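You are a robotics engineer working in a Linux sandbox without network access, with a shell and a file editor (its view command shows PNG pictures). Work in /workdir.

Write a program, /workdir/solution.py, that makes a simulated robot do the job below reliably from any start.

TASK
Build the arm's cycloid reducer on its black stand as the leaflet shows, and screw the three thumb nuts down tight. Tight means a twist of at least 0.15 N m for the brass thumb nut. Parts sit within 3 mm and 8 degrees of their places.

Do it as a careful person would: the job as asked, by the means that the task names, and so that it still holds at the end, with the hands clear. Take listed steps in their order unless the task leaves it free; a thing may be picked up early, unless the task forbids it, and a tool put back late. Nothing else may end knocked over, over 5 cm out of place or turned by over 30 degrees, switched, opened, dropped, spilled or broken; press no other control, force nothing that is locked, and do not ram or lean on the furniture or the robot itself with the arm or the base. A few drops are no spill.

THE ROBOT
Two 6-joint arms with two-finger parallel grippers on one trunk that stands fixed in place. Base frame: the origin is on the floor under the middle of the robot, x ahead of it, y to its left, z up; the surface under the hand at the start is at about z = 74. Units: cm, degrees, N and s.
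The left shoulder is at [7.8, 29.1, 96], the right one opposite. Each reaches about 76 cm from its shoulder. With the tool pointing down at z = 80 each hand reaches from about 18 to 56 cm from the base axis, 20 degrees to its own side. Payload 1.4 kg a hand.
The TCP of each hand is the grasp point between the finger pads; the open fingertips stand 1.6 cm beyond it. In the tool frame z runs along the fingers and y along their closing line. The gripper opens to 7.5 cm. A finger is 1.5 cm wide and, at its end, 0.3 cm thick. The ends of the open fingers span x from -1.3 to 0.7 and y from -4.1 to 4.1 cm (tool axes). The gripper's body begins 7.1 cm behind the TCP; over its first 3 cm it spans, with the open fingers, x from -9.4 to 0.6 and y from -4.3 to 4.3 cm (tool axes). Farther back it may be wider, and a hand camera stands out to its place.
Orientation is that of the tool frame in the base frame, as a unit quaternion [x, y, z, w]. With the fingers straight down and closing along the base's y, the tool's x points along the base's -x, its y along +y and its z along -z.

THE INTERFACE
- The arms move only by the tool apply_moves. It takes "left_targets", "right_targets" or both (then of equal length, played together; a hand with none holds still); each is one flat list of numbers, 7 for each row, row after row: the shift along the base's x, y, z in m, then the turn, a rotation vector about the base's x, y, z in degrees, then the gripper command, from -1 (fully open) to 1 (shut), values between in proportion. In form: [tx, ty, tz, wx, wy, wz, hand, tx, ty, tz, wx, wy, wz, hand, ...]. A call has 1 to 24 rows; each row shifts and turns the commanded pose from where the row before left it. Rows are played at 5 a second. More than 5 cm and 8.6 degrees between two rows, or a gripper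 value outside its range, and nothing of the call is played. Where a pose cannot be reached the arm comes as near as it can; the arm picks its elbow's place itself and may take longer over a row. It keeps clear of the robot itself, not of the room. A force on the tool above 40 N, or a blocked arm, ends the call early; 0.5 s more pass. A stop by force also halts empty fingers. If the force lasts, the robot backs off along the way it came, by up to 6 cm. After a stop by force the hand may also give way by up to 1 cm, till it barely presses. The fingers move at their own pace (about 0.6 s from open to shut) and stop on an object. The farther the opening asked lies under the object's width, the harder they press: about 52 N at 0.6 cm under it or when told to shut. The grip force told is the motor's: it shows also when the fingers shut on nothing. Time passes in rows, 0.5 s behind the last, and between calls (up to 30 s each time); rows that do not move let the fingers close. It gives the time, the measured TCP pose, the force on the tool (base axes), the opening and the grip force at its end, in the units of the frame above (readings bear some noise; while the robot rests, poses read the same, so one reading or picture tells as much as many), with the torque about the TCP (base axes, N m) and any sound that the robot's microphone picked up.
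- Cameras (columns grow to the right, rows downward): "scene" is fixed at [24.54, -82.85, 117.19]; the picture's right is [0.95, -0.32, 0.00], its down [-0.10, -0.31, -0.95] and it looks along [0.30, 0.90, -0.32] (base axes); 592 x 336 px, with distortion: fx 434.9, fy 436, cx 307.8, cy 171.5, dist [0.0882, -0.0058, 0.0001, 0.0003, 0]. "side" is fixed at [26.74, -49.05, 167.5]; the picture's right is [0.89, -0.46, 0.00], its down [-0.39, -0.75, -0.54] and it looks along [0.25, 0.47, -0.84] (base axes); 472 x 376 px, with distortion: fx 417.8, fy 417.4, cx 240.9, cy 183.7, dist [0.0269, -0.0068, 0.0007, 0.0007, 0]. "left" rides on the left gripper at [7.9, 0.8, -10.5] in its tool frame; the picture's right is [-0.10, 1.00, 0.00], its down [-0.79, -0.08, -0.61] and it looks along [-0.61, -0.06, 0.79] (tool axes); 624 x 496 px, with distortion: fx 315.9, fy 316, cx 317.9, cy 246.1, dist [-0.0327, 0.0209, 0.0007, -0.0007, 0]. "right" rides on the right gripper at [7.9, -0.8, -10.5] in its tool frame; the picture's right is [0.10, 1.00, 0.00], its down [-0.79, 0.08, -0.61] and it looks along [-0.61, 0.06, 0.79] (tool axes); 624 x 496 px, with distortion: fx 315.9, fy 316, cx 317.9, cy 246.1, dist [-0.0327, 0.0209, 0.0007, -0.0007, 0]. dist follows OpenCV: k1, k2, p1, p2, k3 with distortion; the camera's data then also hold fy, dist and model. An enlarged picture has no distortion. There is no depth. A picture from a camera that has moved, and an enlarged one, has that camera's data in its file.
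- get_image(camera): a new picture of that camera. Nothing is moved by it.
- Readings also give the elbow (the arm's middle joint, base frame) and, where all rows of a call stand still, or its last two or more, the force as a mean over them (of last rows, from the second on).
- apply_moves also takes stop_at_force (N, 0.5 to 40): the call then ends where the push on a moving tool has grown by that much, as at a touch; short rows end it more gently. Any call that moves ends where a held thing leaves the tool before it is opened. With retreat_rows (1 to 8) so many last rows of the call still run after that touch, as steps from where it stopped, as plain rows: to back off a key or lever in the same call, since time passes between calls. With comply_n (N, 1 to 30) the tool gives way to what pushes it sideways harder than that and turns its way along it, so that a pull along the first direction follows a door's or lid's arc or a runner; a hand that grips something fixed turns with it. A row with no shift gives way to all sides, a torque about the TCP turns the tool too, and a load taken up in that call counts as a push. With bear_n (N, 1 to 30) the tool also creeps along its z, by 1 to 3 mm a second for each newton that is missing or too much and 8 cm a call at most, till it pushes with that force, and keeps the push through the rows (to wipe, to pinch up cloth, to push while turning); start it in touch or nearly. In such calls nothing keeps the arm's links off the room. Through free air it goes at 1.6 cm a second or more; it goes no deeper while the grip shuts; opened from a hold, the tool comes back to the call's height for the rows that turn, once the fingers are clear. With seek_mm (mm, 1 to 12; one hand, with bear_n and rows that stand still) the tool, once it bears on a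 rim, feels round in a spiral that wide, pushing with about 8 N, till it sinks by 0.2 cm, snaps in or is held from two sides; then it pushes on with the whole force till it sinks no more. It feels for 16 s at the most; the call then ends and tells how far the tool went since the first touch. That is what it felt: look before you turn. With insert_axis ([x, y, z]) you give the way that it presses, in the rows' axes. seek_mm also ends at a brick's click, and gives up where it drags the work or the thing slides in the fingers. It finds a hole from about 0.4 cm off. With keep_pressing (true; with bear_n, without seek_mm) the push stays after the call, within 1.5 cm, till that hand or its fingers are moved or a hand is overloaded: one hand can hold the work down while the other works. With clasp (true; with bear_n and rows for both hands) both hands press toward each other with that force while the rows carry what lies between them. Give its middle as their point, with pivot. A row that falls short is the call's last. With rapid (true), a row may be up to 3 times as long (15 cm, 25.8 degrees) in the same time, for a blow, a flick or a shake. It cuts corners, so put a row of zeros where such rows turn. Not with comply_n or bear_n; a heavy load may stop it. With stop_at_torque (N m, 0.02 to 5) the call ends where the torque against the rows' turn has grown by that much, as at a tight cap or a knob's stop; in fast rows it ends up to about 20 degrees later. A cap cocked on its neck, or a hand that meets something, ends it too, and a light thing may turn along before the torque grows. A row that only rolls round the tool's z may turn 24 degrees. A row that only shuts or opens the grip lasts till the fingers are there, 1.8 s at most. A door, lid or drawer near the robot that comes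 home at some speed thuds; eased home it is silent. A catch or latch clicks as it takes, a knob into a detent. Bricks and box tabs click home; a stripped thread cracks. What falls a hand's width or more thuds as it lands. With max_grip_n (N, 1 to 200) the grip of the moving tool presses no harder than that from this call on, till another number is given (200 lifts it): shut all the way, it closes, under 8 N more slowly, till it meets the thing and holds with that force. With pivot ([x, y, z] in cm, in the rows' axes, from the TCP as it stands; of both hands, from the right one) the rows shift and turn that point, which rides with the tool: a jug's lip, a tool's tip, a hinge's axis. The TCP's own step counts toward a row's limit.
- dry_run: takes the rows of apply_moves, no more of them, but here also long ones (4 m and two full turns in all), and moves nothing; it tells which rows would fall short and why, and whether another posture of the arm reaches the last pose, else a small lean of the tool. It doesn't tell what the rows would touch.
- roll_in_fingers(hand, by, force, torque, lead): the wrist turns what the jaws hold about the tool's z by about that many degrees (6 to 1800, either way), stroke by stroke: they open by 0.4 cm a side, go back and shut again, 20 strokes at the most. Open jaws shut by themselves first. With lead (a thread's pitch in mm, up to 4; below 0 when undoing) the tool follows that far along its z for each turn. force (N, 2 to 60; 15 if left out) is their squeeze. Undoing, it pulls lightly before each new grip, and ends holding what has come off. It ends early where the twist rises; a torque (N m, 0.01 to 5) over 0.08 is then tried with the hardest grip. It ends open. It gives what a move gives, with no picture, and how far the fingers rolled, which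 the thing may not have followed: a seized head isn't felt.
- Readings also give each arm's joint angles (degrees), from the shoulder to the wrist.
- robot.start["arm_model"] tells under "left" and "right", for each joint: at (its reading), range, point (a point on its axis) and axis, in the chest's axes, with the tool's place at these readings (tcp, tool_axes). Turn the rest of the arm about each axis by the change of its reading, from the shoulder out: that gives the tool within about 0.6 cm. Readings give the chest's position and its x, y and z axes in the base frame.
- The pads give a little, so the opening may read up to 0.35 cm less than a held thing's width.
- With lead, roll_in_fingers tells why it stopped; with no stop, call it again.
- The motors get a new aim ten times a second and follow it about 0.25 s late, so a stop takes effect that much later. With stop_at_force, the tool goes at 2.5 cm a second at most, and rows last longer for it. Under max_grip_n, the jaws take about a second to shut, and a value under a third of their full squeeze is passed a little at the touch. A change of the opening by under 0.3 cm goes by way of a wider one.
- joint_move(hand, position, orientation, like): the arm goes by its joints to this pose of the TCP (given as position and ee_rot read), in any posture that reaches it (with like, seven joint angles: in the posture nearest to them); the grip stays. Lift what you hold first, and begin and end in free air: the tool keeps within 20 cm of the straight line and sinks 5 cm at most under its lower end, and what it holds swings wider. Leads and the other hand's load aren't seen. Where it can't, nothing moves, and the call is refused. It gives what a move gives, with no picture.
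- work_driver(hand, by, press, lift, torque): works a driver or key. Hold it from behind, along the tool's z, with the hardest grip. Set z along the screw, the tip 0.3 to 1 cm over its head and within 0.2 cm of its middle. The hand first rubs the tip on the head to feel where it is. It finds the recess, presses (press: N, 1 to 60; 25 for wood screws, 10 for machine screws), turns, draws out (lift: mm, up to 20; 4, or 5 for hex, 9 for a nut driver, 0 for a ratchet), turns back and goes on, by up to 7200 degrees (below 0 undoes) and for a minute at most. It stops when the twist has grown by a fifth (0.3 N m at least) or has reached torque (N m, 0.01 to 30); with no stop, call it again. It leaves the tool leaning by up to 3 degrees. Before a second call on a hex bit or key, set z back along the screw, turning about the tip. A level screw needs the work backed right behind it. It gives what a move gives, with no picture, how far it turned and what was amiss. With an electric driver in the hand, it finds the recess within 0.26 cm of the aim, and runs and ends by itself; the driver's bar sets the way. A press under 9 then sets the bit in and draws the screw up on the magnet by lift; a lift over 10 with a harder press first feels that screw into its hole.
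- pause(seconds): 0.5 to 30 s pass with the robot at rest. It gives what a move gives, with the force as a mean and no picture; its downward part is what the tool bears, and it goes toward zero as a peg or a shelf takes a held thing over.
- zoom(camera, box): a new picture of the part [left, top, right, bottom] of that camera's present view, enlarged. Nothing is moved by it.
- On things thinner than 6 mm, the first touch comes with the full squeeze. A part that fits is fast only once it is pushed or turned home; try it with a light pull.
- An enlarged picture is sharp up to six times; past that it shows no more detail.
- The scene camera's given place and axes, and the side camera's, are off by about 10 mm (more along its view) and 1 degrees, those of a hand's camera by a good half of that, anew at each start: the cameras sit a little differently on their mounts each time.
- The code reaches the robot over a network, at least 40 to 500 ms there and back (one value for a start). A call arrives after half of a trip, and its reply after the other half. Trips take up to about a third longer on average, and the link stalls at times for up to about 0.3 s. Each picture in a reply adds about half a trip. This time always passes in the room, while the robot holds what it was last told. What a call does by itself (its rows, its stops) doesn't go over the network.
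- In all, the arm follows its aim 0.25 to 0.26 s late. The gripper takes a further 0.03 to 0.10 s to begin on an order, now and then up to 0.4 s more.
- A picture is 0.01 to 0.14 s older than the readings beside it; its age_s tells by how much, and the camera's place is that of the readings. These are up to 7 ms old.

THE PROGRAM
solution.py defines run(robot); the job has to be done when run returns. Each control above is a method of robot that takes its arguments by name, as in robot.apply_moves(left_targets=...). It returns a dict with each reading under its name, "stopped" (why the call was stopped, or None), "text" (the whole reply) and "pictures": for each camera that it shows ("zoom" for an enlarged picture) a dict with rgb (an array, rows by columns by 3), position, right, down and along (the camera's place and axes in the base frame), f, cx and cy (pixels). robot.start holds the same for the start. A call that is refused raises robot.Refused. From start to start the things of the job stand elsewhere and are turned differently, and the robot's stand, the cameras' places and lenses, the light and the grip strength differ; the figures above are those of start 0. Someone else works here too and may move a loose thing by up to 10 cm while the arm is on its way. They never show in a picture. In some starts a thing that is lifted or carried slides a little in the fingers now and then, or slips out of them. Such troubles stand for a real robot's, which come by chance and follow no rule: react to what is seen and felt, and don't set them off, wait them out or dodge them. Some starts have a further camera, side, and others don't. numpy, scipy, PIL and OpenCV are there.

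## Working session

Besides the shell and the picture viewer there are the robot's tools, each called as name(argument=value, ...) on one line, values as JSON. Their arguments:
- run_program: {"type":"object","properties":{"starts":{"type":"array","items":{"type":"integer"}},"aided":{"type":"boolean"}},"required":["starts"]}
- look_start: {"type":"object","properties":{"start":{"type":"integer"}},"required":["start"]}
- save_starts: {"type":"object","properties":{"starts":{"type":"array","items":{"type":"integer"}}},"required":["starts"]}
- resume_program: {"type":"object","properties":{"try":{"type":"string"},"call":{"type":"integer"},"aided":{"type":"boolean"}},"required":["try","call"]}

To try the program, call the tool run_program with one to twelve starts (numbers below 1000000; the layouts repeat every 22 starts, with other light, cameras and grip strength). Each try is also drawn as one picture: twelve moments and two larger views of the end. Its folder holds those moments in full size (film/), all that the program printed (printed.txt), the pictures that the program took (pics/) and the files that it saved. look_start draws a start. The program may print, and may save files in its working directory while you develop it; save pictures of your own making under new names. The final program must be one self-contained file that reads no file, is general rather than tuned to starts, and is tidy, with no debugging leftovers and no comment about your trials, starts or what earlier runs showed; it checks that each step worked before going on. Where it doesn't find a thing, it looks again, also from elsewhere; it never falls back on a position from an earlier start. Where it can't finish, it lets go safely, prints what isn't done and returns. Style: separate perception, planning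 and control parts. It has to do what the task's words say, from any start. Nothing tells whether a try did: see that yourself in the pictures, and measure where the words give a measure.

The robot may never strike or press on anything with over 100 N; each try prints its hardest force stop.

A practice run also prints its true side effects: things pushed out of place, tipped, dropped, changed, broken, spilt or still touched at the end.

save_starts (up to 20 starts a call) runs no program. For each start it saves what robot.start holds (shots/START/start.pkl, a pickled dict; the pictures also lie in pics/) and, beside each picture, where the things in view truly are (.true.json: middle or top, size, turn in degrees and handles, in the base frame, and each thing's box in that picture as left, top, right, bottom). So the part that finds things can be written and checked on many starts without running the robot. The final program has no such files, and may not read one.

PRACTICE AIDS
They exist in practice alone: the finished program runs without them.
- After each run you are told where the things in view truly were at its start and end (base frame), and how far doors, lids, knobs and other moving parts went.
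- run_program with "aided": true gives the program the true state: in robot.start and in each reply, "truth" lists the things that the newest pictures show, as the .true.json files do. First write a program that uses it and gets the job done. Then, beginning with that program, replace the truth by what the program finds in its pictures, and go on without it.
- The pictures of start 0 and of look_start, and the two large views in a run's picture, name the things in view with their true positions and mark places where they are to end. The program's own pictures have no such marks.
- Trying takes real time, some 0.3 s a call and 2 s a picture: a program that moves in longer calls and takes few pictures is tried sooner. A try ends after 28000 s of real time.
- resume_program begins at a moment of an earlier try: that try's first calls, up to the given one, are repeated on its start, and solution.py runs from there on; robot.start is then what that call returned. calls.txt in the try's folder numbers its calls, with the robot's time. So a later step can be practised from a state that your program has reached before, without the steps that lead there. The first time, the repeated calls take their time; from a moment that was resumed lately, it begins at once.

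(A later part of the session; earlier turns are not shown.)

```bash
cd /workdir; cat src/50_arm.py src/55_scout.py
```

```text
# ======================================================================================
# Control
# ======================================================================================

class Arm:
    """Moves one arm. Its joints are soft and stick, so each command leads the joint by its friction."""

    FRICTION = DEG * np.array([0.28, 0.85, 0.6, 0.53, 0.44, 0.38])
    STIFFNESS = 100 * np.array([80, 80, 80, 20, 10, 10])
    WRIST = np.array([0, 0, 0, 1, 1, 1])

    def __init__(self, robot, hand):
        self.robot, self.hand = robot, hand
        self.model = ArmModel(hand)
        self.kinematics = self.model.kinematics
        self._read(robot.start)
        self.steady()
        self.opening = WIDEST
        self.drift = DEG * np.array([0, 0, 0, 0.15, 0, 0])
        self.load = None
        self.told_mounts = []

    @property
    def tool(self):
        return self.model.tool(self.joints)

    @property
    def held(self):
        """The pose of the part in the fingers."""
        return self.tool @ self.load.frame

    @property
    def holding(self):
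        return self.gap > self.opening + 0.25

    @property
    def fingers(self):
        return finger_shape(max(self.gap, self.load.kind.width) if self.load else self.gap), self.tool

    def _read(self, reply):
        self.told = pose(Rotation.from_quat(reply[self.hand + "_ee_rot"]).as_matrix(), reply[self.hand + "_position"])
        self._match(self.kinematics.from_reading(reply[self.hand + "_joint angles"]), self.told, 0.0005)
        self.gap = reply[self.hand + "_finger_gap"]
        self.force = np.array(reply.get(self.hand + "_mean force", reply[self.hand + "_force"]))  #dev
        self.torque = np.array(reply[self.hand + "_ft_torque"])

    def _match(self, joints, told, doubt):
        """Sharpens coarse joint angles by the tool's pose as the robot tells it."""
        tool = self.kinematics.forward(joints)
        weights = np.repeat([200, 1000], 3)
        miss = weights * np.r_[told[:3, 3] - tool[:3, 3], turn_vector(told @ inverse(tool))]
        jacobian = weights[:, None] * self.kinematics.jacobian(joints, tool[:3, 3])
        self.joints = joints + np.linalg.solve(jacobian.T @ jacobian + np.eye(6) / doubt ** 2, jacobian.T @ miss)

    def _rows(self, commands, openings):
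        """The robot's rows for a list of joint commands, rounded as it rounds them."""
        rows = []
        for joints, opening in zip(commands, openings):
            goal = self.kinematics.forward(np.clip(joints, *self.kinematics.limits.T))
            shift, spin = goal[:3, 3] - self.aim[:3, 3], turn_vector(goal @ inverse(self.aim)) / DEG
            count = int(max(length(shift) / 4.95, length(spin) / 8.5)) + 1
            shift, spin = (shift / count).round(2), (spin / count).round(2)
            self.aim = pose(turn(spin * count * DEG) @ self.aim[:3, :3], self.aim[:3, 3] + shift * count)
            rows += [[*shift / 100, *spin, np.clip(1 - 2 * opening / WIDEST, -1, 1)]] * count
        return np.array(rows)

    def play(self, commands, openings=None):
        openings = np.broadcast_to(self.opening if openings is None else openings, len(commands))
        if not np.isfinite(commands).all():
            raise Setback("a pose is out of reach")
        rows = self._rows(commands, openings)
        for chunk in np.array_split(rows, -(-len(rows) // 24)):
            reply = self.robot.apply_moves(**{self.hand + "_targets": chunk.ravel().tolist()})
            self.opening = (1 - chunk[-1, 6]) * WIDEST / 2
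            self._read(reply)
            trouble = reply["stopped"] or next((key for key in reply if "out of reach" in key), None)
            if trouble:
                note("STOPPED", reply["text"])  #dev
                raise Setback(trouble)

    def steady(self):
        """Commands the present pose outright: rows are relative, and a stop leaves it unknown how far they got."""
        self.aim, self.aim_known = self.told, True
        try:
            self._read(self.robot.joint_move(hand=self.hand, position=self.aim[:3, 3].tolist(),
                                             orientation=Rotation.from_matrix(self.aim[:3, :3]).as_quat().tolist()))
        except self.robot.Refused:
            self.aim_known = False

    def led(self, path):
        """The commands under which the joints follow a path in spite of their friction."""
        lead, commands = np.zeros(6), []
        for before, after in zip([self.joints, *path], path):
            lead = np.clip(lead + (after - before) / (0.06 * DEG), -1, 1)
            commands.append(after + lead * self.FRICTION)
        return np.array(commands)

    def glide(self, legs, opening=None, pace=1.0):
        """Follows legs of joint angles; the fingers take the new opening once they are on their way."""
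        if not all(np.isfinite(leg).all() for leg in legs):
            raise Setback("a pose is out of reach")
        path, ends = [self.joints], []
        for leg in legs:
            path += list(paced(self.kinematics, np.vstack([path[-1], leg]), pace))
            ends.append(len(path) - 1)
        openings = np.full(len(path), self.opening if opening is None else opening)
        openings[:ends[0] + 1 if len(legs) > 1 else 0] = self.opening
        self.play(self.led(path[1:] + path[-1:]), openings)
        miss = path[-1] - self.joints  #dev
        note("  glide", self.hand, len(path), "miss", miss / DEG, self.tool[:3, 3] - self.model.tool(path[-1])[:3, 3], "F", self.force)  #dev
        if self.aim_known and np.abs(self.joints - path[-1]).max() > 7 * DEG:
            raise Setback("the arm did not follow")

    def move(self, tool, pace=0.5):
        """Goes straight to a pose nearby."""
        start = self.tool
        self.glide([np.array([self.model.joints(between(start, tool, share)) for share in (0.25, 0.5, 0.75, 1)])],
                   pace=pace)

    def reach(self, tool):
        """Goes straight to a pose nearby, and again while it is off; tells whether it got there."""
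        for _ in range(3):
            miss = tool[:3, 3] - self.tool[:3, 3]
            if abs(miss[2] + 0.05) > 0.12 or length(miss) > 0.25:
                self.move(shifted(tool, 0.1 * EZ * (miss[2] < -1)))
        return length(tool[:3, 3] - self.tool[:3, 3]) < 0.5

    def sweep(self, tools):
        self.glide([np.array([self.model.joints(tool) for tool in tools])], pace=1.25)

    def travel(self, obstacles, tool, opening=None):
        """Goes over the obstacles to a pose in free air."""
        goal = self.model.joints(tool)
        if self.kinematics.room(goal) < 0:
            raise Setback("a pose is out of reach")
        points = np.vstack([hand_points(gap, self.model.mount)[0] for gap in (self.gap, opening or self.gap)])
        if self.load:
            points = np.vstack([points, carry(self.load.frame, self.load.kind.shape.points[::3])])
        self.glide(route(self.model, obstacles, self.joints, goal, points), opening)
        if not self.aim_known:
            self.steady()

    def wiggle(self, point, shift, yaw):
        """Shifts and turns a point of the hand by a little with the wrist, which a fading shake frees of friction."""
        jacobian = self.model.jacobian(self.joints, point)[:, 3:]
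        effect = np.vstack([self.landing(point) @ jacobian[:3], jacobian[5]])
        goal = self.joints + np.r_[0, 0, 0, np.linalg.solve(effect, [*shift, yaw])]
        shakes = np.r_[np.linspace(2, 0.8, 5) * (-1) ** np.arange(5), 0]
        change = goal - self.joints  #dev
        self.play(goal - self.drift + np.outer(shakes, self.WRIST * self.FRICTION))
        self.drift += 0.35 * self.WRIST * (self.joints - goal).clip(-0.3 * DEG, 0.3 * DEG)
        note("  wiggle", change[3:] / DEG, "miss", (goal - self.joints) / DEG, "drift", self.drift / DEG)  #dev

    def landing(self, point):
        """The matrix that takes a point's offset from a target to where it lands when the shoulder sinks."""
        way = self.model.jacobian(self.joints, point)[:3, 1]
        return np.c_[np.eye(2), -way[:2] / way[2]]

    def sink(self, point, depth):
        """Lowers a point of the hand with the shoulder alone, so that the other joints stay put."""
        angle = -depth / self.model.jacobian(self.joints, point)[2, 1]
        angles = np.linspace(0.7 * self.FRICTION[1], 1.05 * self.FRICTION[1] + angle, 4)
        self.play(self.joints + np.outer(angles, np.eye(6)[1]))

    def strain(self, joints, point, force):
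        """How far the commands must lie beyond the joints for a point of the hand to press down."""
        return -force * self.model.jacobian(joints, point)[2] / self.STIFFNESS

    def press(self, point, tool, force, throughout=False):
        """Goes straight to a pose and presses down with that force on what the hand meets there, or on the way."""
        start = self.tool
        shares = np.r_[np.linspace(0, 1, int(length((tool - start)[:3, 3]) / 0.6) + 3)[1:], 1]
        path = np.array([self.model.joints(between(start, tool, share)) for share in shares])
        commands = self.led(path) + np.outer(shares ** (0 if throughout else 4), self.strain(self.joints, point, force))
        self.play(commands)
        note("  press", force, "miss", self.tool[:3, 3] - tool[:3, 3], "F", self.force, "lag", (commands[-1] - self.joints) / DEG)  #dev

    def jiggle(self, point, force, radius, twist=0.0):
        """Eases off, then presses down while the wrist circles and twists, so that a caught part works itself in."""
        phases = np.arange(15) * 2 * np.pi / 4.6
        swell = np.sin(np.linspace(0.2, np.pi, len(phases))) ** 0.7
        jacobian = self.model.jacobian(self.joints, point)
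        effect = np.vstack([jacobian[:2, 3:], jacobian[5, 3:]])
        wishes = np.c_[radius * np.cos(phases), radius * np.sin(phases), twist * np.sin(phases / 2)]
        changes = np.c_[np.zeros((len(phases), 3)), np.linalg.solve(effect, wishes.T * swell).T]
        lead = np.clip(changes / (0.05 * DEG), -1, 1) * self.FRICTION
        push = np.eye(6)[1] * self.FRICTION + self.strain(self.joints, point, force)
        start = self.tool  #dev
        self.play(self.joints + changes + lead + np.outer(np.minimum(np.arange(len(phases)) / 3, 1), push))
        note("  jiggle", force, radius, "went", self.tool[:3, 3] - start[:3, 3], "F", self.force)  #dev

    def grip(self, opening):
        self.play([self.joints] * 3, opening)

    def picture(self, centre, zoom):
        """An enlarged part of the hand camera's view."""
        half = LENS[2] / (2 * np.clip(zoom, 1, 6))
        centre = np.clip(centre, half, LENS[2] - half)
        picture = self.robot.zoom(camera=self.hand, box=np.r_[centre - half, centre + half].tolist())["pictures"]["zoom"]
        axes = Rotation.from_matrix(np.c_[picture["right"], picture["down"], picture["along"]]).as_matrix()
        told, nominal = pose(axes, picture["position"]), self.kinematics.mount
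        self.told_mounts.append(difference(self.kinematics.forward(self.joints) @ nominal, told))
        self._match(self.joints, told @ inverse(nudged(nominal, np.median(self.told_mounts, 0))), 0.003)
        return picture

    def look(self, points, margin=0.0):
        """A view that holds the points and a margin round them."""
        local = carry(inverse(self.model.camera(self.joints)), np.atleast_2d(points))
        pixels = np.vstack([(local[:, :2] + side * margin) / local[:, 2:] for side in (-1, 1)]) * LENS[0] + LENS[1]
        low, high = pixels.min(0).clip(0, LENS[2]), pixels.max(0).clip(0, LENS[2])
        picture = self.picture((low + high) / 2, (LENS[2] / np.maximum(high - low, 1)).min())
        return View(picture, self.model.camera(self.joints))


class Scout:
    """Takes the hand cameras to where they see the stand and the parts, and keeps the scene up to date."""

    CALIBRATION_VIEWS = ((24, 10, 0, 0), (20, 25, 45, 0), (34, 0, 45, 20), (22, 5, 15, -35), (36, 15, -15, 0),
                         (17, 30, 0, 0), (22, 5, -15, 35), (20, 25, -45, 0))  # distance, tilt, swing, roll

    def __init__(self, arms, scene):
        self.arms, self.scene = arms, scene
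        self.working, self.calibrated, self.greys = set(HANDS), [], {}

    def park(self, hand):
        arm = self.arms[hand]
        bearing = arm.kinematics.side * 55 * DEG
        place = arm.kinematics.base + 32 * toward(bearing) + 3 * EZ
        arm.travel(Obstacles(self.scene), pose(hand_axes(bearing, 12 * DEG), place), WIDEST)
        self.working.discard(hand)

    def call(self, hand):
        """The arm of that side, once the other is out of its way."""
        for other in self.working - {hand}:
            self.park(other)
        self.working.add(hand)
        return self.arms[hand]

    def face(self, target, distance, hands=None, **wishes):
        """Turns the camera of the handiest arm on a target."""
        obstacles = Obstacles(self.scene)
        options = [(cost + 3 * (hand not in self.working) + 8 * (farther - 1), hand, tool)
                   for hand in hands or self.calibrated for farther in (1, 1.25, 1.6, 2.2, 3)
                   for cost, tool in [viewpoint(self.arms[hand].model, obstacles, target, farther * distance, **wishes)]]
        _, hand, tool = min(options, key=lambda option: option[0])
        arm = self.call(hand)
        arm.travel(obstacles, tool)
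        return arm

    def stand_places(self, hand):
        """Places where the stand may be, the likeliest first."""
        if self.scene.stand is not None:
            yield self.scene.stand[:3, 3]
        arm, doubtful = self.arms[hand], []
        for x, y in ((45, 8), (36, 34), (38, -14)):
            target = np.array([x, y * arm.kinematics.side, TABLE + PLATE_HEIGHT])
            view = self.face(target, 38, [hand]).look(target, 100)
            for score, place in dark_squares(view, [arm.fingers]):
                note("dark", score, place)  #dev
                if score > 0.45:
                    yield place
                else:
                    doubtful.append((score, place))
        yield from (place for _, place in sorted(doubtful, key=lambda pair: -pair[0]))

    def spot_stand(self, hand):
        """The stand's pose as this arm's camera sees it, if it finds it; notes the tone that steel has to it."""
        for place in self.stand_places(hand):
            arm = self.face(place, 32, [hand], tilt=10 * DEG)
            view = arm.look(place, 13)
            fit = recognise_stand(view, stand_shape(), place, [arm.fingers])
            keep(view, "spot", ("stand", fit.frame))  #dev
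            if fit.support > 0.42:
                self.greys[hand] = grey_by_pins(view, fit.frame)
                return fit.frame
        return None

    def calibrate(self):
        """Finds the stand, and learns from views of it how far the arms are from their readings."""
        sightings = []
        for hand in HANDS + HANDS:
            arm = self.arms[hand]
            frame, mounted = None if hand in self.calibrated else self.spot_stand(hand), False
            if frame is None:
                continue
            self.calibrated.append(hand)
            seen = inverse(arm.model.camera(arm.joints)) @ frame
            sightings.append((arm.model, arm.joints, seen))
            greys = [self.greys[hand]]
            for index, (distance, *angles) in enumerate(self.CALIBRATION_VIEWS):
                mounted = mounted or arm.model.fit_mount(arm.picture(np.array([312, 270]), 1.6), arm.gap)
                if index in (0, 2):
                    frame = self.scene.stand = calibrate(sightings, frame)
                self.face(frame[:3, 3], distance, [hand], **dict(zip(("tilt", "swing", "roll"), DEG * np.array(angles))))
                view = arm.look(carry(frame, box_corners((-7, -7, 0), (7, 7, 1))))
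                fit = locate(view, stand_shape(), at_depths(view, frame, np.arange(-2, 2.1, 0.5)),
                             3 * view.focus / distance, leeway(1, 0.05, 0.05), [arm.fingers], shrink=3, keep=3)
                note("sighting", hand, fit.support, fit.count, difference(frame, fit.frame))  #dev
                keep(view, "sighting", ("stand", fit.frame))  #dev
                if fit.support > 0.42:
                    sightings.append((arm.model, arm.joints, inverse(view.camera) @ fit.frame))
                    greys.append(grey_by_pins(view, fit.frame))
            self.greys[hand] = np.median(greys, 0)
            self.scene.stand = calibrate(sightings, frame)

    def scan(self, centre, distance=34, **wishes):
        """Notes the parts around a point of the table."""
        arm, scene = self.face(centre, distance, **wishes), self.scene
        patch = Patch(arm.look(centre, 0.37 * distance), centre, [arm.fingers] + scene.fixtures(), self.greys[arm.hand])
        parts = [part for part in patch.parts() if not scene.over_stand(part)]
        note("scan", centre, [(p.kind.name, p.foot, p.support, p.lying) for p in parts])  #dev
        keep(patch.view, "scan", ("centre", upright(centre)), *[(p.kind.name, p.frame) for p in parts])  #dev
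        scene.take_in(patch, parts)

    def survey(self, kinds, **wishes):
        """Scans the table outward from the stand until all parts of these kinds are found."""
        scene, places = self.scene, self.scene.chart.points(TABLE)
        reach = np.min([length((places - arm.kinematics.base)[..., :2]) for arm in self.arms.values()], 0)
        field = (reach < 76) & (length(places - scene.stand[:3, 3]) < 52) & (Obstacles(scene).clearance(places, False) > 2)
        self.scan_behind_stand(kinds)
        for _ in range(30):
            wanted = field & ~scene.searched & ~(scene.beyond & scene.seen)
            share = scene.chart.share(wanted, 0, 11) * wanted
            if not any(scene.missing(kind) > 0 for kind in kinds) or share.max() < 0.015:
                break
            score = share * np.exp(-(length(places - scene.stand[:3, 3]) / 26) ** 2 - (reach / 75) ** 6)
            for hand in self.working:
                score *= np.where(places[..., 1] * self.arms[hand].kinematics.side > -10, 1, 0.3)
            centre = places[np.unravel_index(score.argmax(), score.shape)]
            self.scan(centre, **wishes)
            field &= length(places - centre) > 9

    def scan_behind_stand(self, kinds):
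        """Looks down behind the stand, with the wrist rolled so that the camera stands far out."""
        scene, middle = self.scene, np.r_[self.scene.stand[:2, 3], TABLE]
        for hand in sorted(self.calibrated, key=lambda hand: length(middle - self.arms[hand].kinematics.base)):
            kinematics = self.arms[hand].kinematics
            places = middle + 13 * toward(heading(middle - kinematics.base) + np.array([0, -0.4, 0.4]))
            if any(scene.missing(kind) > 0 for kind in kinds) and not scene.searched[scene.chart.cells(places)].all():
                self.scan(places[0], 30, hands=[hand], tilt=20 * DEG, roll=90 * DEG * kinematics.side)

    def scan_stand(self, kind):
        """Looks for a part that has fallen on the stand."""
        scene = self.scene
        for swing in np.array([-45, 45]) * DEG:
            arm = self.face(scene.stand[:3, 3], 27, swing=swing)
            view = arm.look(scene.stand[:3, 3], 10)
            stand = sight_stand(view, scene.assembly(), scene.stand, [arm.fingers]).frame
            for level in (0, DISC.height, THREAD_END):
                patch = Patch(view, carry(stand, level * EZ), [arm.fingers], self.greys[arm.hand], reach=12)
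                strays = [part for part in patch.parts() if part.kind is kind and scene.over_stand(part) and all(
                    length(view.project(part.centre) - view.project(carry(stand, other.centre))) > view.focus / 27
                    for other in scene.fitted if other.kind.colour == kind.colour)]
                note("strays", level, [(p.foot, p.support, p.lying) for p in strays])  #dev
                keep(view, "strays", *[(p.kind.name, p.frame) for p in strays])  #dev
                scene.loose = distinct(scene.loose + strays)

    def find(self, kind):
        """The loose parts of a kind; where it knows of none, it looks for them again, also from elsewhere."""
        scene = self.scene
        for wishes in ({}, {"tilt": 20 * DEG, "swing": 45 * DEG}, {"tilt": 20 * DEG, "swing": -45 * DEG}):
            self.survey([kind], **wishes)
            if scene.missing(kind) > 0:
                self.scan_stand(kind)
            if scene.spare(kind):
                return scene.spare(kind)
            scene.forget(scene.stand[:3, 3], np.inf)
        raise Setback("the " + kind.name + " was not found")

    def shaft_yaw(self):
        """How the flat of the motor's shaft is turned on the stand."""
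        shaft, stand, views = shaft_shape(), self.scene.stand, []
        for swing in np.array([-55, 55]) * DEG:
            arm = self.face(stand[:3, 3], 19, tilt=15 * DEG, swing=swing)
            view = arm.look(stand[:3, 3], 5)
            seen = sight_stand(view, stand_shape(), stand, [arm.fingers]).frame
            views.append((arm.look(carry(seen, EZ), 1), seen))
        options = [inverse(seen) @ refine(view, shaft, guess, leeway(0.01, 0, 10 * DEG)).frame
                   for view, seen in views for guess in best_turns(view, shaft, seen, 2 * np.pi, keep=3)]
        fits = [[refine(view, shaft, seen @ turned, leeway(0.01, 0, DEG), reaches=(3,)) for view, seen in views]
                for turned in options]
        best = max(fits, key=lambda pair: sum(fit.support for fit in pair))
        note("shaft", [(heading(o[:, 0]) / DEG, [f.support for f in p]) for o, p in zip(options, fits)])  #dev
        for (view, _), fit in zip(views, best): keep(view, "shaft", ("shaft", fit.frame))  #dev
        return heading(sum((inverse(seen) @ fit.frame)[:, 0] for (_, seen), fit in zip(views, best)))

    def inspect(self, arm, part):
        """Measures a loose part from close by; forgets it if it is not there."""
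        kind, others = part.kind, [arm.fingers] + self.scene.around(part)
        view = arm.look(part.centre, min(kind.size / 2 + 1.3, 6.5))
        if part.lying:
            fit = fit_lying(view, kind, part.centre, 1.2, others)
        else:
            fit = fit_part(view, kind, part.frame, 1.3, others, depth=1.5)
        note("inspect", kind.name, fit.support, fit.count, Part(kind, fit.frame).foot, fit.frame[:2, 2] / DEG)  #dev
        keep(view, "inspect", (kind.name, fit.frame))  #dev
        if fit.support < 0.42:
            self.scene.loose.remove(part)
            self.scene.forget(part.foot, 14)
            raise Setback("the " + kind.name + " is not where it was")
        part.frame, part.support = fit.frame, 1.0
        if not self.scene.over_stand(part):
            part.settle(view.eye, TABLE + TRAY_HEIGHT * (part.foot[2] > TABLE + TRAY_HEIGHT / 2))
        return Part(kind, fit.frame)

    def inspect_load(self, arm):
        """Measures how the held part sits in the fingers."""
        kind = arm.load.kind
        view = arm.look(carry(arm.tool, arm.load.centre), min(kind.size / 2 + 0.5, 7))
        fit = fit_held(view, Part(kind, arm.held), arm.fingers)
        note("load", kind.name, fit.support, fit.count, (inverse(arm.tool) @ fit.frame)[:3, 3] - arm.load.frame[:3, 3], turn_vector(inverse(arm.tool) @ fit.frame @ inverse(arm.load.frame)) / DEG)  #dev
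        keep(view, "load", (kind.name, fit.frame), ("fingers%f" % max(arm.gap, kind.width), arm.tool))  #dev
        if fit.support < 0.35:
            raise Setback("the " + kind.name + " does not sit well in the fingers")
        arm.load.frame = inverse(arm.tool) @ shifted(fit.frame, BLOOM * (fit.frame[:3, 3] - view.eye))

    def sight_seat(self, arm, seat):
        """Measures the held part and the stand in one picture; gives the stand's pose."""
        kind, assembly, stand = seat.kind, self.scene.assembly(), self.scene.stand
        points = [carry(arm.tool, arm.load.centre), *carry(stand, [seat.frame[:3, 3], EZ])]
        view = arm.look(points, np.clip(kind.radius + 1, 3, 6))
        stand = sight_stand(view, assembly, stand, [arm.fingers, (kind.shape, arm.held)])
        fit = locate(view, kind.shape, [arm.held], 12, leeway(0.2, DEG, DEG * bool(kind.fold)),
                     [arm.fingers, (assembly, stand.frame)], keep=1)
        note("  sight", stand.support, stand.count, difference(self.scene.stand, stand.frame), "held", fit.support, view.camera[:3, :3].T @ (fit.frame - arm.held)[:3, 3], view.camera[:3, :3].T @ turn_vector(fit.frame @ inverse(arm.held)) / DEG)  #dev
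        keep(view, "seat", ("stand", stand.frame), (kind.name, fit.frame), *[(p.kind.name, stand.frame @ p.frame) for p in self.scene.fitted[-1:]])  #dev
        if length(np.cross(fit.frame[:3, 3] - arm.held[:3, 3], unit(arm.held[:3, 3] - view.eye))) > 0.04 or fit.support < 0.3:
            self.inspect_load(arm)
        if stand.support < 0.3:
            raise Setback("the stand is not seen well")
        if not kind.fold:
            arm.load.frame = arm.load.frame @ upright((0, 0, 0), -heading((inverse(stand.frame) @ arm.held)[:, 0]))
        return stand.frame

    def sight_fitted(self, arm, part, low, high):
        """Finds a part that was let go at its place, between two heights; gives its height and the stand's pose."""
        scene, kind, assembly = self.scene, part.kind, self.scene.assembly(part)
        view = arm.look(carry(scene.stand, [part.foot + EZ * kind.height, part.foot, EZ]), np.clip(kind.radius + 1, 3, 6))
        stand = sight_stand(view, assembly, scene.stand, [arm.fingers, (kind.shape, scene.stand @ part.frame)]).frame
        others = [arm.fingers, (assembly, stand)]
        guesses = [stand @ shifted(part.frame, EZ * (height - part.foot[2])) for height in np.arange(low, high, 0.15)]
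        fit = locate(view, kind.core, guesses, 10, leeway(0.15, DEG, 5 * DEG * (kind is DISC)), others, keep=3)
        eye, foot = carry(inverse(stand), [view.eye, fit.frame[:3, 3]])
        sight = foot - eye
        foot += sight * (BLOOM if kind in GEAR else (part.foot - foot)[:2] @ sight[:2] / (sight[:2] @ sight[:2]))
        note("fitted", kind.name, fit.support, fit.count, foot - part.foot, foot - eye - sight, (inverse(stand) @ fit.frame)[:2, 2] / DEG)  #dev
        keep(view, "fitted", ("stand", stand), (kind.name, fit.frame))  #dev
        if fit.support < 0.35 or length((foot - part.foot)[:2]) > 0.4:
            raise Setback("the " + kind.name + " is not seen at its place")
        if kind in (CAM, DISC, ROLLER):
            self.measure_gear(view, CAM if kind is CAM else DISC, stand, others)
        return foot[2], stand

    def measure_gear(self, view, kind, stand, others):
        """Notes how the cam or the disc is turned."""
        scene = self.scene
        fit = fit_part(view, kind, stand @ upright(scene.eccentric, scene.disc_yaw), 0.3, others, 0, 0)
        yaw = heading((inverse(stand) @ fit.frame)[:, 0])
        note("gear", kind.name, fit.support, (inverse(stand) @ fit.frame)[:3, 3], "cam", heading(scene.eccentric) / DEG, "yaw", yaw / DEG, "mesh", wrap(yaw - np.pi + heading(scene.eccentric) / 7, 2 * np.pi / 7) / DEG)  #dev
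        if fit.support > 0.4 and kind is DISC:
            scene.set_gear(heading(scene.eccentric), yaw)
        elif fit.support > 0.4 and abs(wrap(yaw - heading(scene.eccentric))) < 25 * DEG:
            scene.set_gear(yaw)
```

```bash
cd /workdir; cat src/60_job.py
```

```text
# ======================================================================================
# The job
# ======================================================================================

SQUEEZE = 0.8  # how far under a part's width the fingers are told to close
TIGHT = 0.3  # N m as read; twice what is asked, since the joints' friction is in the reading


class Job:
    """Brings the parts to their seats one by one, and tightens the nuts."""

    def __init__(self, robot):
        self.robot = robot
        self.arms = {hand: Arm(robot, hand) for hand in HANDS}
        self.scene = Scene()
        self.scout = Scout(self.arms, self.scene)
        self.tight = []

    @property
    def models(self):
        return {hand: self.arms[hand].model for hand in self.scout.calibrated}

    def work(self):
        if self.scene.eccentric is not None: self.prepare = int  #dev
        self.persist(self.prepare)
        checkpoint(self)  #dev
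        if self.scene.fitted and self.scene.fitted[-1].kind is NUT and self.scene.fitted[-1] not in self.tight: self.persist(self.tighten, self.scene.fitted[-1])  #dev
        while open_seats(self.scene):
            self.persist(self.fit_next)
            checkpoint(self)  #dev
            if self.scene.fitted[-1].kind is NUT:
                self.persist(self.tighten, self.scene.fitted[-1])
                checkpoint(self)  #dev

    def undone(self):
        counts = [(kind, kind.count - sum(part.kind is kind for part in self.scene.fitted)) for kind in KINDS]
        return ([f"{count} x {kind.name} not fitted" for kind, count in counts if count]
                + [f"{NUT.count - len(self.tight)} x {NUT.name} not tightened"])

    def persist(self, step, *arguments, attempts=8):
        """Tries a step till it works, each time with empty hands and in another way."""
        self.scene.shunned.clear()
        for attempt in range(attempts):
            try:
                if attempt:
                    self.free_hands()
                return step(*arguments)
            except (Setback, self.robot.Refused) as setback:
                print("Setback:", setback)
                note("SETBACK", setback)  #dev
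                checkpoint(self)  #dev
                self.scene.shunned += [self.arms[hand].tool[:3, :3] for hand in self.scout.working]
        raise Setback("it does not work after several attempts")

    def free_hands(self):
        """Sets down what a hand still holds, and notes where it lost what it held."""
        for arm in [self.arms[hand] for hand in self.scout.working]:
            arm.steady()
            arm.grip(arm.opening)
            if arm.load and arm.holding:
                self.set_down(arm, resting_spot(arm.model, self.scene, arm.tool, arm.load))
            elif arm.load:
                self.scene.forget(arm.tool[:3, 3], 25)
                arm.load = None
            elif arm.holding:
                arm.grip(arm.gap + 1)

    def prepare(self):
        self.scout.calibrate()
        if self.scene.stand is None:
            raise Setback("the stand was not found")
        self.scout.survey(KINDS)
        self.scene.set_gear(self.scout.shaft_yaw())

    def withdraw(self):
        self.free_hands()
        for hand in list(self.scout.working):
            self.scout.park(hand)

    def fit_next(self):
        """Brings a part to the next seat, by way of the table where one grasp cannot do it."""
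        seat = open_seats(self.scene)[0]
        for _ in range(6):
            plan = plan_carry(self.models, self.scene, self.scout.find(seat.kind), seat)
            if plan.hand is None:
                break
            arm = self.scout.call(plan.hand)
            seen, grasp = self.approach(arm, plan)
            if grasp is None:
                continue
            if plan.pull is not None:
                self.drag(arm, plan.part, grasp, plan.pull)
                continue
            self.pick(arm, plan.part, seen, grasp)
            if plan.spot is None:
                self.insert(arm, seat)
                return self.let_go(arm, seat)
            self.set_down(arm, plan.spot)
        raise Setback("the " + seat.kind.name + " cannot be brought to its place")

    def approach(self, arm, plan):
        """Looks at a part from just above. Gives it as seen, and the grasp for it unless the plan no longer suits."""
        part, kind = plan.part, plan.part.kind
        before, rise = Part(kind, part.frame), max(kind.height - kind.grip_height, 1.2) + 2.2
        arm.travel(Obstacles(self.scene), shifted(plan.grasp, rise * EZ), opening_for(kind) if plan.pull is None else 0)
        seen = self.scout.inspect(arm, part)
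        turned = wrap(part.yaw - before.yaw, 2 * np.pi / (2 if part.lying else kind.fold or 1))
        turned *= kind is not FLANGE and plan.pull is None
        note("pick", kind.name, arm.hand, "moved", part.foot - before.foot, turned / DEG, "joints", arm.model.joints(plan.grasp) / DEG)  #dev
        suits = length(part.foot - before.foot) < 1.5 and abs(turned) < 12 * DEG
        return seen, upright(seen.foot, turned) @ shifted(plan.grasp, -before.foot) if suits else None

    def drag(self, arm, part, tool, pull):
        """Draws a part along the table under the shut fingertips, and has it looked for anew."""
        arm.reach(shifted(tool, 0.5 * EZ))
        arm.press(part.centre, shifted(tool, -0.1 * EZ), 2)
        self.scene.loose.remove(part)
        self.scene.forget(part.foot + pull / 2, 9)
        arm.press(part.centre, shifted(arm.tool, pull), 2.5, throughout=True)
        keep(arm.look(part.centre + pull, 4), "dragged", ("fingers0", arm.tool))  #dev
        arm.move(shifted(arm.tool, 3.5 * EZ))

    def pick(self, arm, part, seen, grasp):
        self.take(arm, seen, grasp)
        self.scene.loose.remove(part)
        arm.move(shifted(arm.tool, 2.5 * EZ))
        self.scout.inspect_load(arm)

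    def take(self, arm, part, grasp):
        kind = part.kind
        if not arm.reach(grasp):
            raise Setback("the fingers do not get down to the " + kind.name)
        held = inverse(arm.tool) @ part.frame
        arm.grip(kind.width - SQUEEZE)
        note("gripped", arm.gap, held[:3, 3])  #dev
        if abs(arm.gap - kind.width) > 0.5:
            raise Setback("the fingers missed the " + kind.name)
        arm.load = Part(kind, shifted(held, -EY * Part(kind, held).centre[1]))

    def set_down(self, arm, spot):
        """Leaves the held part on the table; spot holds the place and the tool's axes."""
        kind = arm.load.kind
        tool = shifted(spot, spot[:3, 3] - Part(kind, spot @ arm.load.frame).foot)
        arm.travel(Obstacles(self.scene), shifted(tool, 2.2 * EZ))
        arm.move(shifted(tool, 0.5 * EZ))
        arm.press(spot[:3, 3], shifted(tool, -0.2 * EZ), 0.5)
        part = Part(kind, arm.held)
        note("set down", part.foot, lean(part.frame) / DEG)  #dev
        if not part.lying:
            part.frame = upright(np.r_[part.foot[:2], TABLE], part.yaw)
        arm.load = None
        self.scene.loose.append(part)
        arm.grip(opening_for(kind))
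        arm.move(shifted(arm.tool, 3.5 * EZ))

    def insert(self, arm, seat):
        """Slips the held part over what it has to go on, and lowers it till the fingers can let go."""
        def holding_at(height):
            return self.scene.stand @ seat.at(height) @ inverse(arm.load.frame)

        turned = best_turn(arm.model, self.scene, seat, arm.load.frame)
        if turned is None:
            raise Setback("the seat is out of reach with this grasp")
        arm.load.frame = arm.load.frame @ inverse(turned)
        arm.travel(Obstacles(self.scene), holding_at(seat.entry + 1.6))
        for _ in range(4):
            stand = self.enter(arm, seat)
            if stand is not None and self.lower(arm, seat, stand):
                return
            arm.move(holding_at(seat.entry + 0.7))
        raise Setback("the " + seat.kind.name + " does not go on")

    def enter(self, arm, seat):
        """Gets the held part's underside past the entry; gives the stand's pose as last seen, or None."""
        def offset():
            return (inverse(stand) @ arm.held - seat.at(seat.entry))[:3, 3]

        stand = self.line_up(arm, seat)
        arm.sink(arm.held[:3, 3], offset()[2] + 0.55)
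        for radius in (0.13, 0.28, 0.4):
            if offset()[2] > -0.33:
                note("sank", offset())  #dev
                arm.jiggle(arm.held[:3, 3], 1.5, radius, 0.1 / seat.kind.radius * bool(seat.kind.fold))
        stand = self.scout.sight_seat(arm, seat)
        note("sunk", -offset()[2], offset()[:2], "F", arm.force)  #dev
        return stand if offset()[2] < -0.25 and length(offset()[:2]) < 0.4 else None

    def line_up(self, arm, seat):
        """Brings the held part just above where it enters; gives the stand's pose as last seen."""
        for attempt in range(10):
            stand = self.scout.sight_seat(arm, seat)
            target, held = stand @ seat.at(seat.entry), arm.held
            point, twist = held[:3, 3], turn_vector(target @ inverse(held))
            gap, landing = point[2] - target[2, 3], arm.landing(point)
            miss, ease = landing @ (target[:3, 3] - 0.08 * EZ - point), 1 + max(attempt - 2, 0) / 6
            note("line", seat.kind.name, "gap", gap, "miss", miss, "twist", twist / DEG)  #dev
            if gap < 0.05 and length(miss) > seat.slack:
                arm.move(shifted(arm.tool, (0.6 - gap) * EZ))
            elif gap > 0.85 or length(miss) > 0.4 or length(twist[:2]) > 1.8 * DEG * ease:
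                arm.move(shifted(target, 0.45 * np.r_[-landing[:, 2], 1]) @ inverse(arm.load.frame))
            elif max(length(miss), abs(twist[2]) * max(seat.kind.radius, 3)) > seat.slack * ease:
                arm.wiggle(point, miss, twist[2])
            else:
                return stand
        raise Setback("the " + seat.kind.name + " cannot be lined up")

    def lower(self, arm, seat, stand):
        """Takes a part that has entered the rest of the way down; tells whether it got there.

        A part that has to mesh is tried at a few turns to either side.
        """
        def above():
            return (inverse(stand) @ arm.held)[2, 3] - seat.release

        def holding_at(height):
            return stand @ seat.at(seat.release + height) @ upright((0, 0, 0), yaw) @ inverse(arm.load.frame)

        for yaw in np.array([0, 8, -8, 16, -16, 24, -24] if seat.kind in (CAM, FLANGE) else [0]) * DEG:
            if yaw:
                arm.move(shifted(arm.tool, 0.3 * EZ))
                arm.move(holding_at(above()))
            if above() > 0.1:
                arm.press(arm.held[:3, 3], holding_at(0), 3 * (seat.release == seat.height))
            for force, radius, twist in ((2, 0.15, 0.1), (3, 0.28, 0.15), (6, 0.2, 0.18))[:1 if yaw else 3]:
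                if above() > 0.18:
                    arm.jiggle(arm.held[:3, 3], force, radius, twist / seat.kind.radius)
            note("lowered", above(), yaw / DEG)  #dev
            if above() < -0.2 and seat.release > seat.height:
                arm.move(shifted(arm.tool, -above() * EZ))
            if above() <= 0.18:
                return True
        return False

    def let_go(self, arm, seat):
        """Opens the fingers and checks the part. One that stands proud is pressed home, or else taken out again."""
        kind, part, held = seat.kind, Part(seat.kind, seat.frame), arm.load.frame
        top = kind.height - kind.grip_height
        arm.load = None
        self.scene.forget(arm.tool[:3, 3], 20)
        arm.grip(kind.width + 0.7)
        for force in (4, 10, None):
            arm.move(self.scene.stand @ seat.at(seat.release + top + 1.2) @ inverse(held))
            height, stand = self.scout.sight_fitted(arm, part, seat.height, seat.entry + 0.2)
            if height < seat.height + 0.17:
                return self.scene.seat(part)
            if force:
                arm.grip(sum(kind.face) - 0.3)
                arm.press(arm.tool[:3, 3], stand @ seat.at(seat.height + top) @ inverse(held), force)
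                arm.jiggle(arm.tool[:3, 3], force, 0.08, 0.1 / kind.radius)
        arm.grip(kind.width + 0.7)
        self.take(arm, Part(kind, stand @ seat.at(height)), stand @ seat.at(max(height, seat.release)) @ inverse(held))
        raise Setback("the " + kind.name + " does not go home")

    def tighten(self, nut):
        """Turns a nut down its stud, stroke by stroke, till it is tight."""
        scene, twists = self.scene, [0]
        hand, grips = plan_stroke(self.models, scene, nut)
        if len(grips) < 4:
            raise Setback("there is no room to turn the nut")
        arm = self.scout.call(hand)
        arm.travel(Obstacles(scene), shifted(grips[0], carry(scene.stand, nut.foot + 3 * EZ)), opening_for(NUT))
        for _ in range(10 * len(YAWS) // len(grips)):
            nut.frame[2, 3], stand = self.scout.sight_fitted(arm, nut, THREAD_END, THREAD_START + 0.2)
            turns = (nut.foot[2] - THREAD_END) / PITCH
            drops = np.linspace(0, 0.25 if nut.foot[2] > THREAD_START - 0.05 else 0.08, len(grips))
            tools = [shifted(grip, carry(stand, nut.foot - drop * EZ)) for grip, drop in zip(grips, drops)]
            if not arm.reach(tools[0]):
                raise Setback("the fingers do not get down to the nut")
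            arm.grip(NUT.width - SQUEEZE)
            free = 0 if twists[-1] > TIGHT else int((turns - 0.4) * len(YAWS))
            done = 1
            while done < len(tools) and min(twists[-2:]) < TIGHT:
                arm.sweep(tools[done:max(free, done + 2)])
                done = min(max(free, done + 2), len(tools))
                twists.append(arm.torque[2])
                note("twist", turns, done, arm.torque, arm.force, arm.gap)  #dev
                if not arm.holding:
                    raise Setback("the fingers slid off the nut")
            arm.grip(opening_for(NUT))
            if min(twists[-2:]) >= TIGHT:
                if turns > 2.5:
                    raise Setback("the nut binds before it is down")
                return self.tight.append(nut)
            arm.sweep(tools[done - 2::-1])
        raise Setback("the nut does not get tight")


def run(robot):
    job = Job(robot)
    try:
        job.work()
        print("The reducer is built and its nuts are tight.")
    except Setback:
        print("Not done:", "; ".join(job.undone()))
    try:
        job.persist(job.withdraw)
    except Setback:
        print("Not done: the hands are not clear of the work.")
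```

```bash
cd /workdir; cat devrun.py sol_hard.py sol_whole.py hooks.py build.sh; cat src/34_calibration.py; sed -n '/^class Part/,$p' src/36_detect.py | sed -n '1,60p'; grep -n "^class\|^def\|    def " src/30_vision.py src/36_detect.py
```

```text
"""development driver: logging robot, checkpoints"""
import os; os.environ['OPENBLAS_NUM_THREADS']='1'
import sys, time, pickle, io, traceback, shutil, glob
import lib, numpy as np
class Rec:
    def __init__(s,robot,n=0):
        s._r=robot; s.start=robot.start; s.Refused=robot.Refused; s._f=open('log.pkl','wb'); s.n=n; s.pics=0; s.time=robot.start.get('time',0)
        s._log('start',{},robot.start,0)
    def _log(s,name,kw,r,dt):
        r=dict(r); r['pictures']={c:{k:v for k,v in p.items() if k!='rgb'} for c,p in r.get('pictures',{}).items()}
        pickle.dump((name,kw,r,dt),s._f); s._f.flush()
    def __getattr__(s,name):
        f=getattr(s._r,name)
        def g(**kw):
            if s.__dict__.get('limit') and time.time()>s.limit: raise SystemExit('time limit')
            t=time.time()
            try: r=f(**kw)
            except s.Refused as e: lib.note('REFUSED',name,e); raise
            s.n+=1; s.time=r.get('time',s.time); s._log(name,kw,r,time.time()-t)
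            if r.get('pictures'): s.pics+=1
            for l in r.get('text','').split('\n'):
                if any(w in l for w in ('sound','heard','thud','crack','click')): lib.note('SOUND',l)
            return r
        return g
class P(pickle.Pickler):
    def persistent_id(s,o):
        if isinstance(o,Rec): return 'robot'
        if isinstance(o,lib.Kind): return o.name
def freeze(job):
    b=io.BytesIO(); P(b).dump(job); return b.getvalue()
def thaw(path,robot=None):
    class U(pickle.Unpickler):
        def persistent_load(s,p): return robot if p=='robot' else {k.name:k for k in lib.KINDS}[p]
    return U(io.BytesIO(pickle.load(open(path,'rb')))).load()
def start_number(): return int(os.getcwd().split('start')[-1].split('_')[0])
def begin(robot,resume=None,limit=None):
    """resume: (run folder prefix, call)"""
    robot=Rec(robot,resume[1] if resume else 0); robot.limit=limit and time.time()+limit
    lib.DEV.update(log=open('notes.txt','w'),robot=robot,freeze=freeze); shutil.copy('/workdir/lib.py','lib_used.txt')
    if resume: return thaw(glob.glob('/workdir/runs/%s*/state_%d.pkl'%resume)[0],robot)
    return lib.Job(robot)
def guarded(f):
    t=time.time()
    try: f()
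    except BaseException as e:
        lib.note('EXC',traceback.format_exc()); print('EXC',repr(e)[:200])
    lib.note('real',time.time()-t,'cpu',time.process_time(),'MB',__import__('resource').getrusage(0).ru_maxrss//1024)
def whole(robot,resume=None,limit=5000,before=None,until=None):
    job=begin(robot,resume,limit)
    def f():
        if before: before(job)
        if until:
            while not until(job): job.persist(job.fit_next); lib.checkpoint(job)
            return
        try: job.work(); print('DONE')
        except lib.Setback: print('NOT DONE',job.undone())
        job.persist(job.withdraw)
    guarded(f)
import sys; sys.path.insert(0,'/workdir')
from devrun import *
from lib import *
def hard(job):
    sc=job.scene
    for i in range(4):
        costs=[(min(grasp_costs(m,p,Obstacles(sc,p),opening_for(p.kind)).min() for m in job.models.values()),p) for p in sc.loose]
        note('hard',len(sc.loose),[(p.kind.name,p.foot,p.lying,c) for c,p in costs if c>6])
        c,part=max(costs,key=lambda x:x[0])
        if c<14: break
        plan=plan_drag(job.models,sc,part); note('plan drag',part.kind.name,part.foot,plan.cost,plan.hand,plan.pull)
        arm=job.scout.call(plan.hand); seen,grasp=job.approach(arm,plan)
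        if grasp is None: continue
        job.drag(arm,part,grasp,plan.pull); job.scout.survey([part.kind]); checkpoint(job)
def run(robot):
    job=begin(robot,None,1800)
    def f():
        job.persist(job.prepare); checkpoint(job); job.persist(hard,job,attempts=2)
    guarded(f)
import sys; sys.path.insert(0,'/workdir')
from devrun import *
def run(robot): whole(robot,limit=4600)


# ---- development hooks
import os as _os, time as _time, pickle as _pickle
np.set_printoptions(precision=3, suppress=True, linewidth=200)
DEV = {"log": None, "robot": None, "views": 0, "t0": _time.time()}
def _fmt(v):
    if isinstance(v, (float, np.floating)): return "%.3f" % v
    if isinstance(v, (list, tuple)): return "[" + " ".join(map(_fmt, v)) + "]"
    if isinstance(v, np.ndarray): return "(" + " ".join(("%.3f" % x).rstrip("0").rstrip(".") for x in v.ravel()) + ")"
    return str(v)
def note(*values):
    r = DEV["robot"]
    line = ("c%d p%d t%d " % (r.n, r.pics, r.time) if r else "") + " ".join(map(_fmt, values))
    print(line, file=DEV["log"], flush=True)
def keep(view, label, *items):
    """items: (name, frame)"""
    if DEV["log"]:
        with open("fits.pkl", "ab") as f:
            _pickle.dump((DEV["robot"].pics, label, view.focus, view.centre, view.camera, items), f)
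def checkpoint(job):
    if DEV["log"]:
        with open("state_%d.pkl" % DEV["robot"].n, "wb") as f:
            _pickle.dump(DEV["freeze"](job), f)
        note("checkpoint")
#!/bin/bash
# lib.py = all sources with development hooks; "final" writes solution.py without them
cd /workdir; cat src/*.py hooks.py > lib.py
if [ "$1" = final ]; then cat src/*.py | grep -v '#dev$' > solution.py; fi
class ArmModel:
    """Where an arm's fingers and camera truly are at given motor angles.

    errors: an offset for each joint, its give under load, and a last small step of the tool.
    """

    SPREAD = np.r_[[3 * DEG] * 6, DEG * np.array([0, 0.1, 0.15, 0.8, 0.8, 0.8]), [0.15] * 3, [0.6 * DEG] * 3]
    STRAIGHTEST = -61 * DEG  # past this angle of the elbow the arm is unsteady

    def __init__(self, hand):
        self.kinematics = Kinematics(hand)
        self.mount = self.kinematics.mount
        self.errors = np.zeros(len(self.SPREAD))

    def tool(self, joints):
        bent = joints + self.errors[:6] + self.errors[6:12] * self.kinematics.load(joints)
        return nudged(self.kinematics.forward(bent), self.errors[12:])

    def camera(self, joints):
        return self.tool(joints) @ self.mount

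    def jacobian(self, joints, point):
        return self.kinematics.jacobian(joints + self.errors[:6], point)

    def rough_joints(self, tools):
        """Motor angles for one pose or an array of them, leaving out the give under load."""
        return self.kinematics.solve(tools @ inverse(nudged(np.eye(4), self.errors[12:]))) - self.errors[:6]

    def joints(self, tool):
        """Motor angles for a pose, drawn in by a little where the elbow would be all but straight."""
        tools = np.tile(tool, (20, 1, 1))
        tools[:, :2, 3] += np.outer(np.arange(20) * 0.05, unit((self.kinematics.base - tool[:3, 3])[:2]))
        options = self.rough_joints(tools)
        rough = options[np.argmax(options[:, 2] > self.STRAIGHTEST)]
        return rough - self.errors[6:12] * self.kinematics.load(np.nan_to_num(rough))

    def fit_mount(self, picture, gap):
        """Finds from the fingers in its picture how the camera sits on the hand."""
        view = View(picture, self.kinematics.mount)
        guesses = at_depths(view, np.eye(4), np.arange(-2.5, 2.6, 0.25))
        fit = locate(view, finger_shape(gap), guesses, 70, leeway(0.6, 0.01, 0.01), keep=3)
        if fit.support > 0.6:
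            self.mount = inverse(fit.frame) @ view.camera
        note("mount", fit.support, difference(self.kinematics.mount, self.mount))  #dev
        return fit.support > 0.6


def calibrate(sightings, stand):
    """Fits the arms' errors to sightings (model, motor angles, stand seen from the camera).

    Gives the stand's pose that goes with them.
    """
    models = list(dict.fromkeys(model for model, _, _ in sightings))

    def apply(values):
        for model, errors in zip(models, np.split(values[4:], len(models))):
            model.errors = errors * ArmModel.SPREAD
        place = np.r_[stand[:2, 3] + 5 * values[:2], TABLE + PLATE_HEIGHT + 0.02 * values[2]]
        return upright(place, heading(stand[:, 0]) + 0.3 * values[3])

    def misfit(values):
        frame = apply(values)
        misses = np.array([difference(frame, model.camera(joints) @ seen) for model, joints, seen in sightings])
        misses /= [0.1, 0.1, 0.06, 0.003, 0.003, 0.003]
        return np.r_[(misses / (1 + (misses / 4) ** 2) ** 0.25).ravel(), values]

    result = least_squares(misfit, np.zeros(4 + len(models) * len(ArmModel.SPREAD)), max_nfev=25, ftol=1e-3)
    note("calibration", len(sightings), result.fun[:6 * len(sightings)].reshape(-1, 6).std(0), [apply(result.x)[:3, 3]] + [m.errors / np.r_[[DEG] * 12, 1, 1, 1, [DEG] * 3] for m in models])  #dev
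    return apply(result.x)


class Part:
    """One part, with its pose in the base frame as it was last seen."""

    def __init__(self, kind, frame, support=0.0):
        self.kind, self.frame, self.support = kind, frame, support

    @property
    def centre(self):
        return carry(self.frame, EZ * self.kind.height / 2)

    @property
    def lying(self):
        return abs(self.frame[2, 2]) < 0.5

    @property
    def foot(self):
        """The point under its centre at the height of its lowest point."""
        cosine = min(abs(self.frame[2, 2]), 1)
        aslant = self.kind.radius * np.sqrt(1 - cosine ** 2) if cosine < 0.995 else 0
        return self.centre - EZ * (cosine * self.kind.height / 2 + aslant)

    @property
    def yaw(self):
        return heading(self.frame[:, 2 if self.lying else 0])

    def settle(self, eye, level):
        """Moves it along the line of sight till it rests on that level."""
        sight = self.centre - eye
        self.frame = shifted(self.frame, sight * (level - self.foot[2]) / sight[2])


class Chart:
    """A level grid of square cells; its pictures have x along the columns and y along the rows."""

    def __init__(self, low, high, cell):
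        self.low, self.cell = np.array(low[:2], float), cell
        self.places = np.stack(np.meshgrid(*(np.arange(a, b, cell) for a, b in zip(self.low, high))), -1)

    def cells(self, points):
        cells = np.round((np.asarray(points)[..., :2] - self.low) / self.cell).astype(int)
        return tuple(cells[..., axis].clip(0, self.places.shape[1 - axis] - 1) for axis in (1, 0))

    def points(self, height):
        return np.dstack([self.places, np.full(self.places.shape[:2], height)])

    def pixels(self, view, height):
        return view.project(self.points(height)).astype(np.float32)

    def annulus(self, inner, outer):
        reach = int(outer / self.cell) + 1
        radii = np.hypot(*np.mgrid[-reach:reach + 1, -reach:reach + 1]) * self.cell
        return ((radii >= inner) & (radii <= outer)).astype(np.uint8)

    def share(self, mask, inner, outer):
        """For each cell, the share of a ring around it that the mask fills."""
        kernel = self.annulus(inner, outer).astype(np.float32)
        return cv2.filter2D(mask.astype(np.float32), -1, kernel / kernel.sum(), borderType=cv2.BORDER_CONSTANT)


def tones_of(colours):
src/30_vision.py:8:class View:
src/30_vision.py:11:    def __init__(self, picture, camera):
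src/30_vision.py:21:    def eye(self):
src/30_vision.py:24:    def pixels(self, local):
src/30_vision.py:28:    def project(self, points):
src/30_vision.py:31:    def shows(self, pixels, border=3):
src/30_vision.py:34:    def sees(self, points, others):
src/30_vision.py:41:    def rays(self, pixels):
src/30_vision.py:45:    def on_level(self, pixels, height):
src/30_vision.py:49:    def colours(self, pixels):
src/30_vision.py:55:    def grain(self, shrink):
src/30_vision.py:64:def edge_directions(colours):
src/30_vision.py:72:class Outline:
src/30_vision.py:75:    def __init__(self, view, shape, frame, others=(), border=3):
src/30_vision.py:90:    def crossings(self, view, reach, keep=5):
src/30_vision.py:107:class Fit:
src/30_vision.py:110:    def __init__(self, frame, support=0.0, count=0, spread=None):
src/30_vision.py:115:def leeway(shift, tilt, yaw):
src/30_vision.py:121:def search(view, shape, frames, radius, others=(), shrink=2, keep=1):
src/30_vision.py:143:def refine(view, shape, frame, spread, others=(), expected=None, reaches=(6, 3)):
src/30_vision.py:170:def at_depths(view, frame, offsets):
src/30_vision.py:176:def locate(view, shape, frames, radius, spread, others=(), shrink=2, keep=2):
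src/30_vision.py:183:def best_turns(view, marks, frame, period, others=(), keep=2):
src/36_detect.py:1:class Part:
src/36_detect.py:4:    def __init__(self, kind, frame, support=0.0):
src/36_detect.py:8:    def centre(self):
src/36_detect.py:12:    def lying(self):
src/36_detect.py:16:    def foot(self):
src/36_detect.py:23:    def yaw(self):
src/36_detect.py:26:    def settle(self, eye, level):
src/36_detect.py:32:class Chart:
src/36_detect.py:35:    def __init__(self, low, high, cell):
src/36_detect.py:39:    def cells(self, points):
src/36_detect.py:43:    def points(self, height):
src/36_detect.py:46:    def pixels(self, view, height):
src/36_detect.py:49:    def annulus(self, inner, outer):
src/36_detect.py:54:    def share(self, mask, inner, outer):
src/36_detect.py:60:def tones_of(colours):
src/36_detect.py:66:def grey_by_table(colours):
src/36_detect.py:75:def grey_by_pins(view, stand):
src/36_detect.py:80:def colour_masks(colours, grey, valid=True):
src/36_detect.py:91:def has_colour(view, part, grey):
src/36_detect.py:99:def peaks(score, floor, apart, most):
src/36_detect.py:109:def dark_squares(view, others):
src/36_detect.py:119:def recognise_stand(view, shape, place, others):
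src/36_detect.py:132:def sight_stand(view, shape, stand, others):
src/36_detect.py:143:def fit_part(view, kind, frame, slack, others=(), tilt=1 * DEG, depth=None):
src/36_detect.py:162:def fit_held(view, part, fingers):
src/36_detect.py:173:class Patch:
src/36_detect.py:176:    def __init__(self, view, centre, others, grey, reach=20):
src/36_detect.py:185:    def circles(self, radius):
src/36_detect.py:194:    def standing(self, kind):
src/36_detect.py:205:    def blobs(self, colour):
src/36_detect.py:213:    def parts(self):
src/36_detect.py:231:def fit_lying(view, kind, centre, slack, others=(), headings=np.arange(0, 180, 7.5) * DEG):
src/36_detect.py:240:def top_shown(view, part, others):
src/36_detect.py:245:def distinct(parts):
src/36_detect.py:255:class Scene:
src/36_detect.py:258:    def __init__(self):
src/36_detect.py:267:    def assembly(self, without=None):
src/36_detect.py:275:    def set_gear(self, cam_yaw, disc_yaw=None):
src/36_detect.py:283:    def seat(self, part):
src/36_detect.py:287:    def spare(self, kind):
src/36_detect.py:290:    def missing(self, kind):
src/36_detect.py:293:    def forget(self, place, radius):
src/36_detect.py:300:    def over_stand(self, part):
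src/36_detect.py:303:    def fixtures(self):
src/36_detect.py:306:    def around(self, part):
src/36_detect.py:311:    def take_in(self, patch, parts):
src/36_detect.py:340:    def map_ground(self):
src/36_detect.py:342:        def opened(mask, radius):
```

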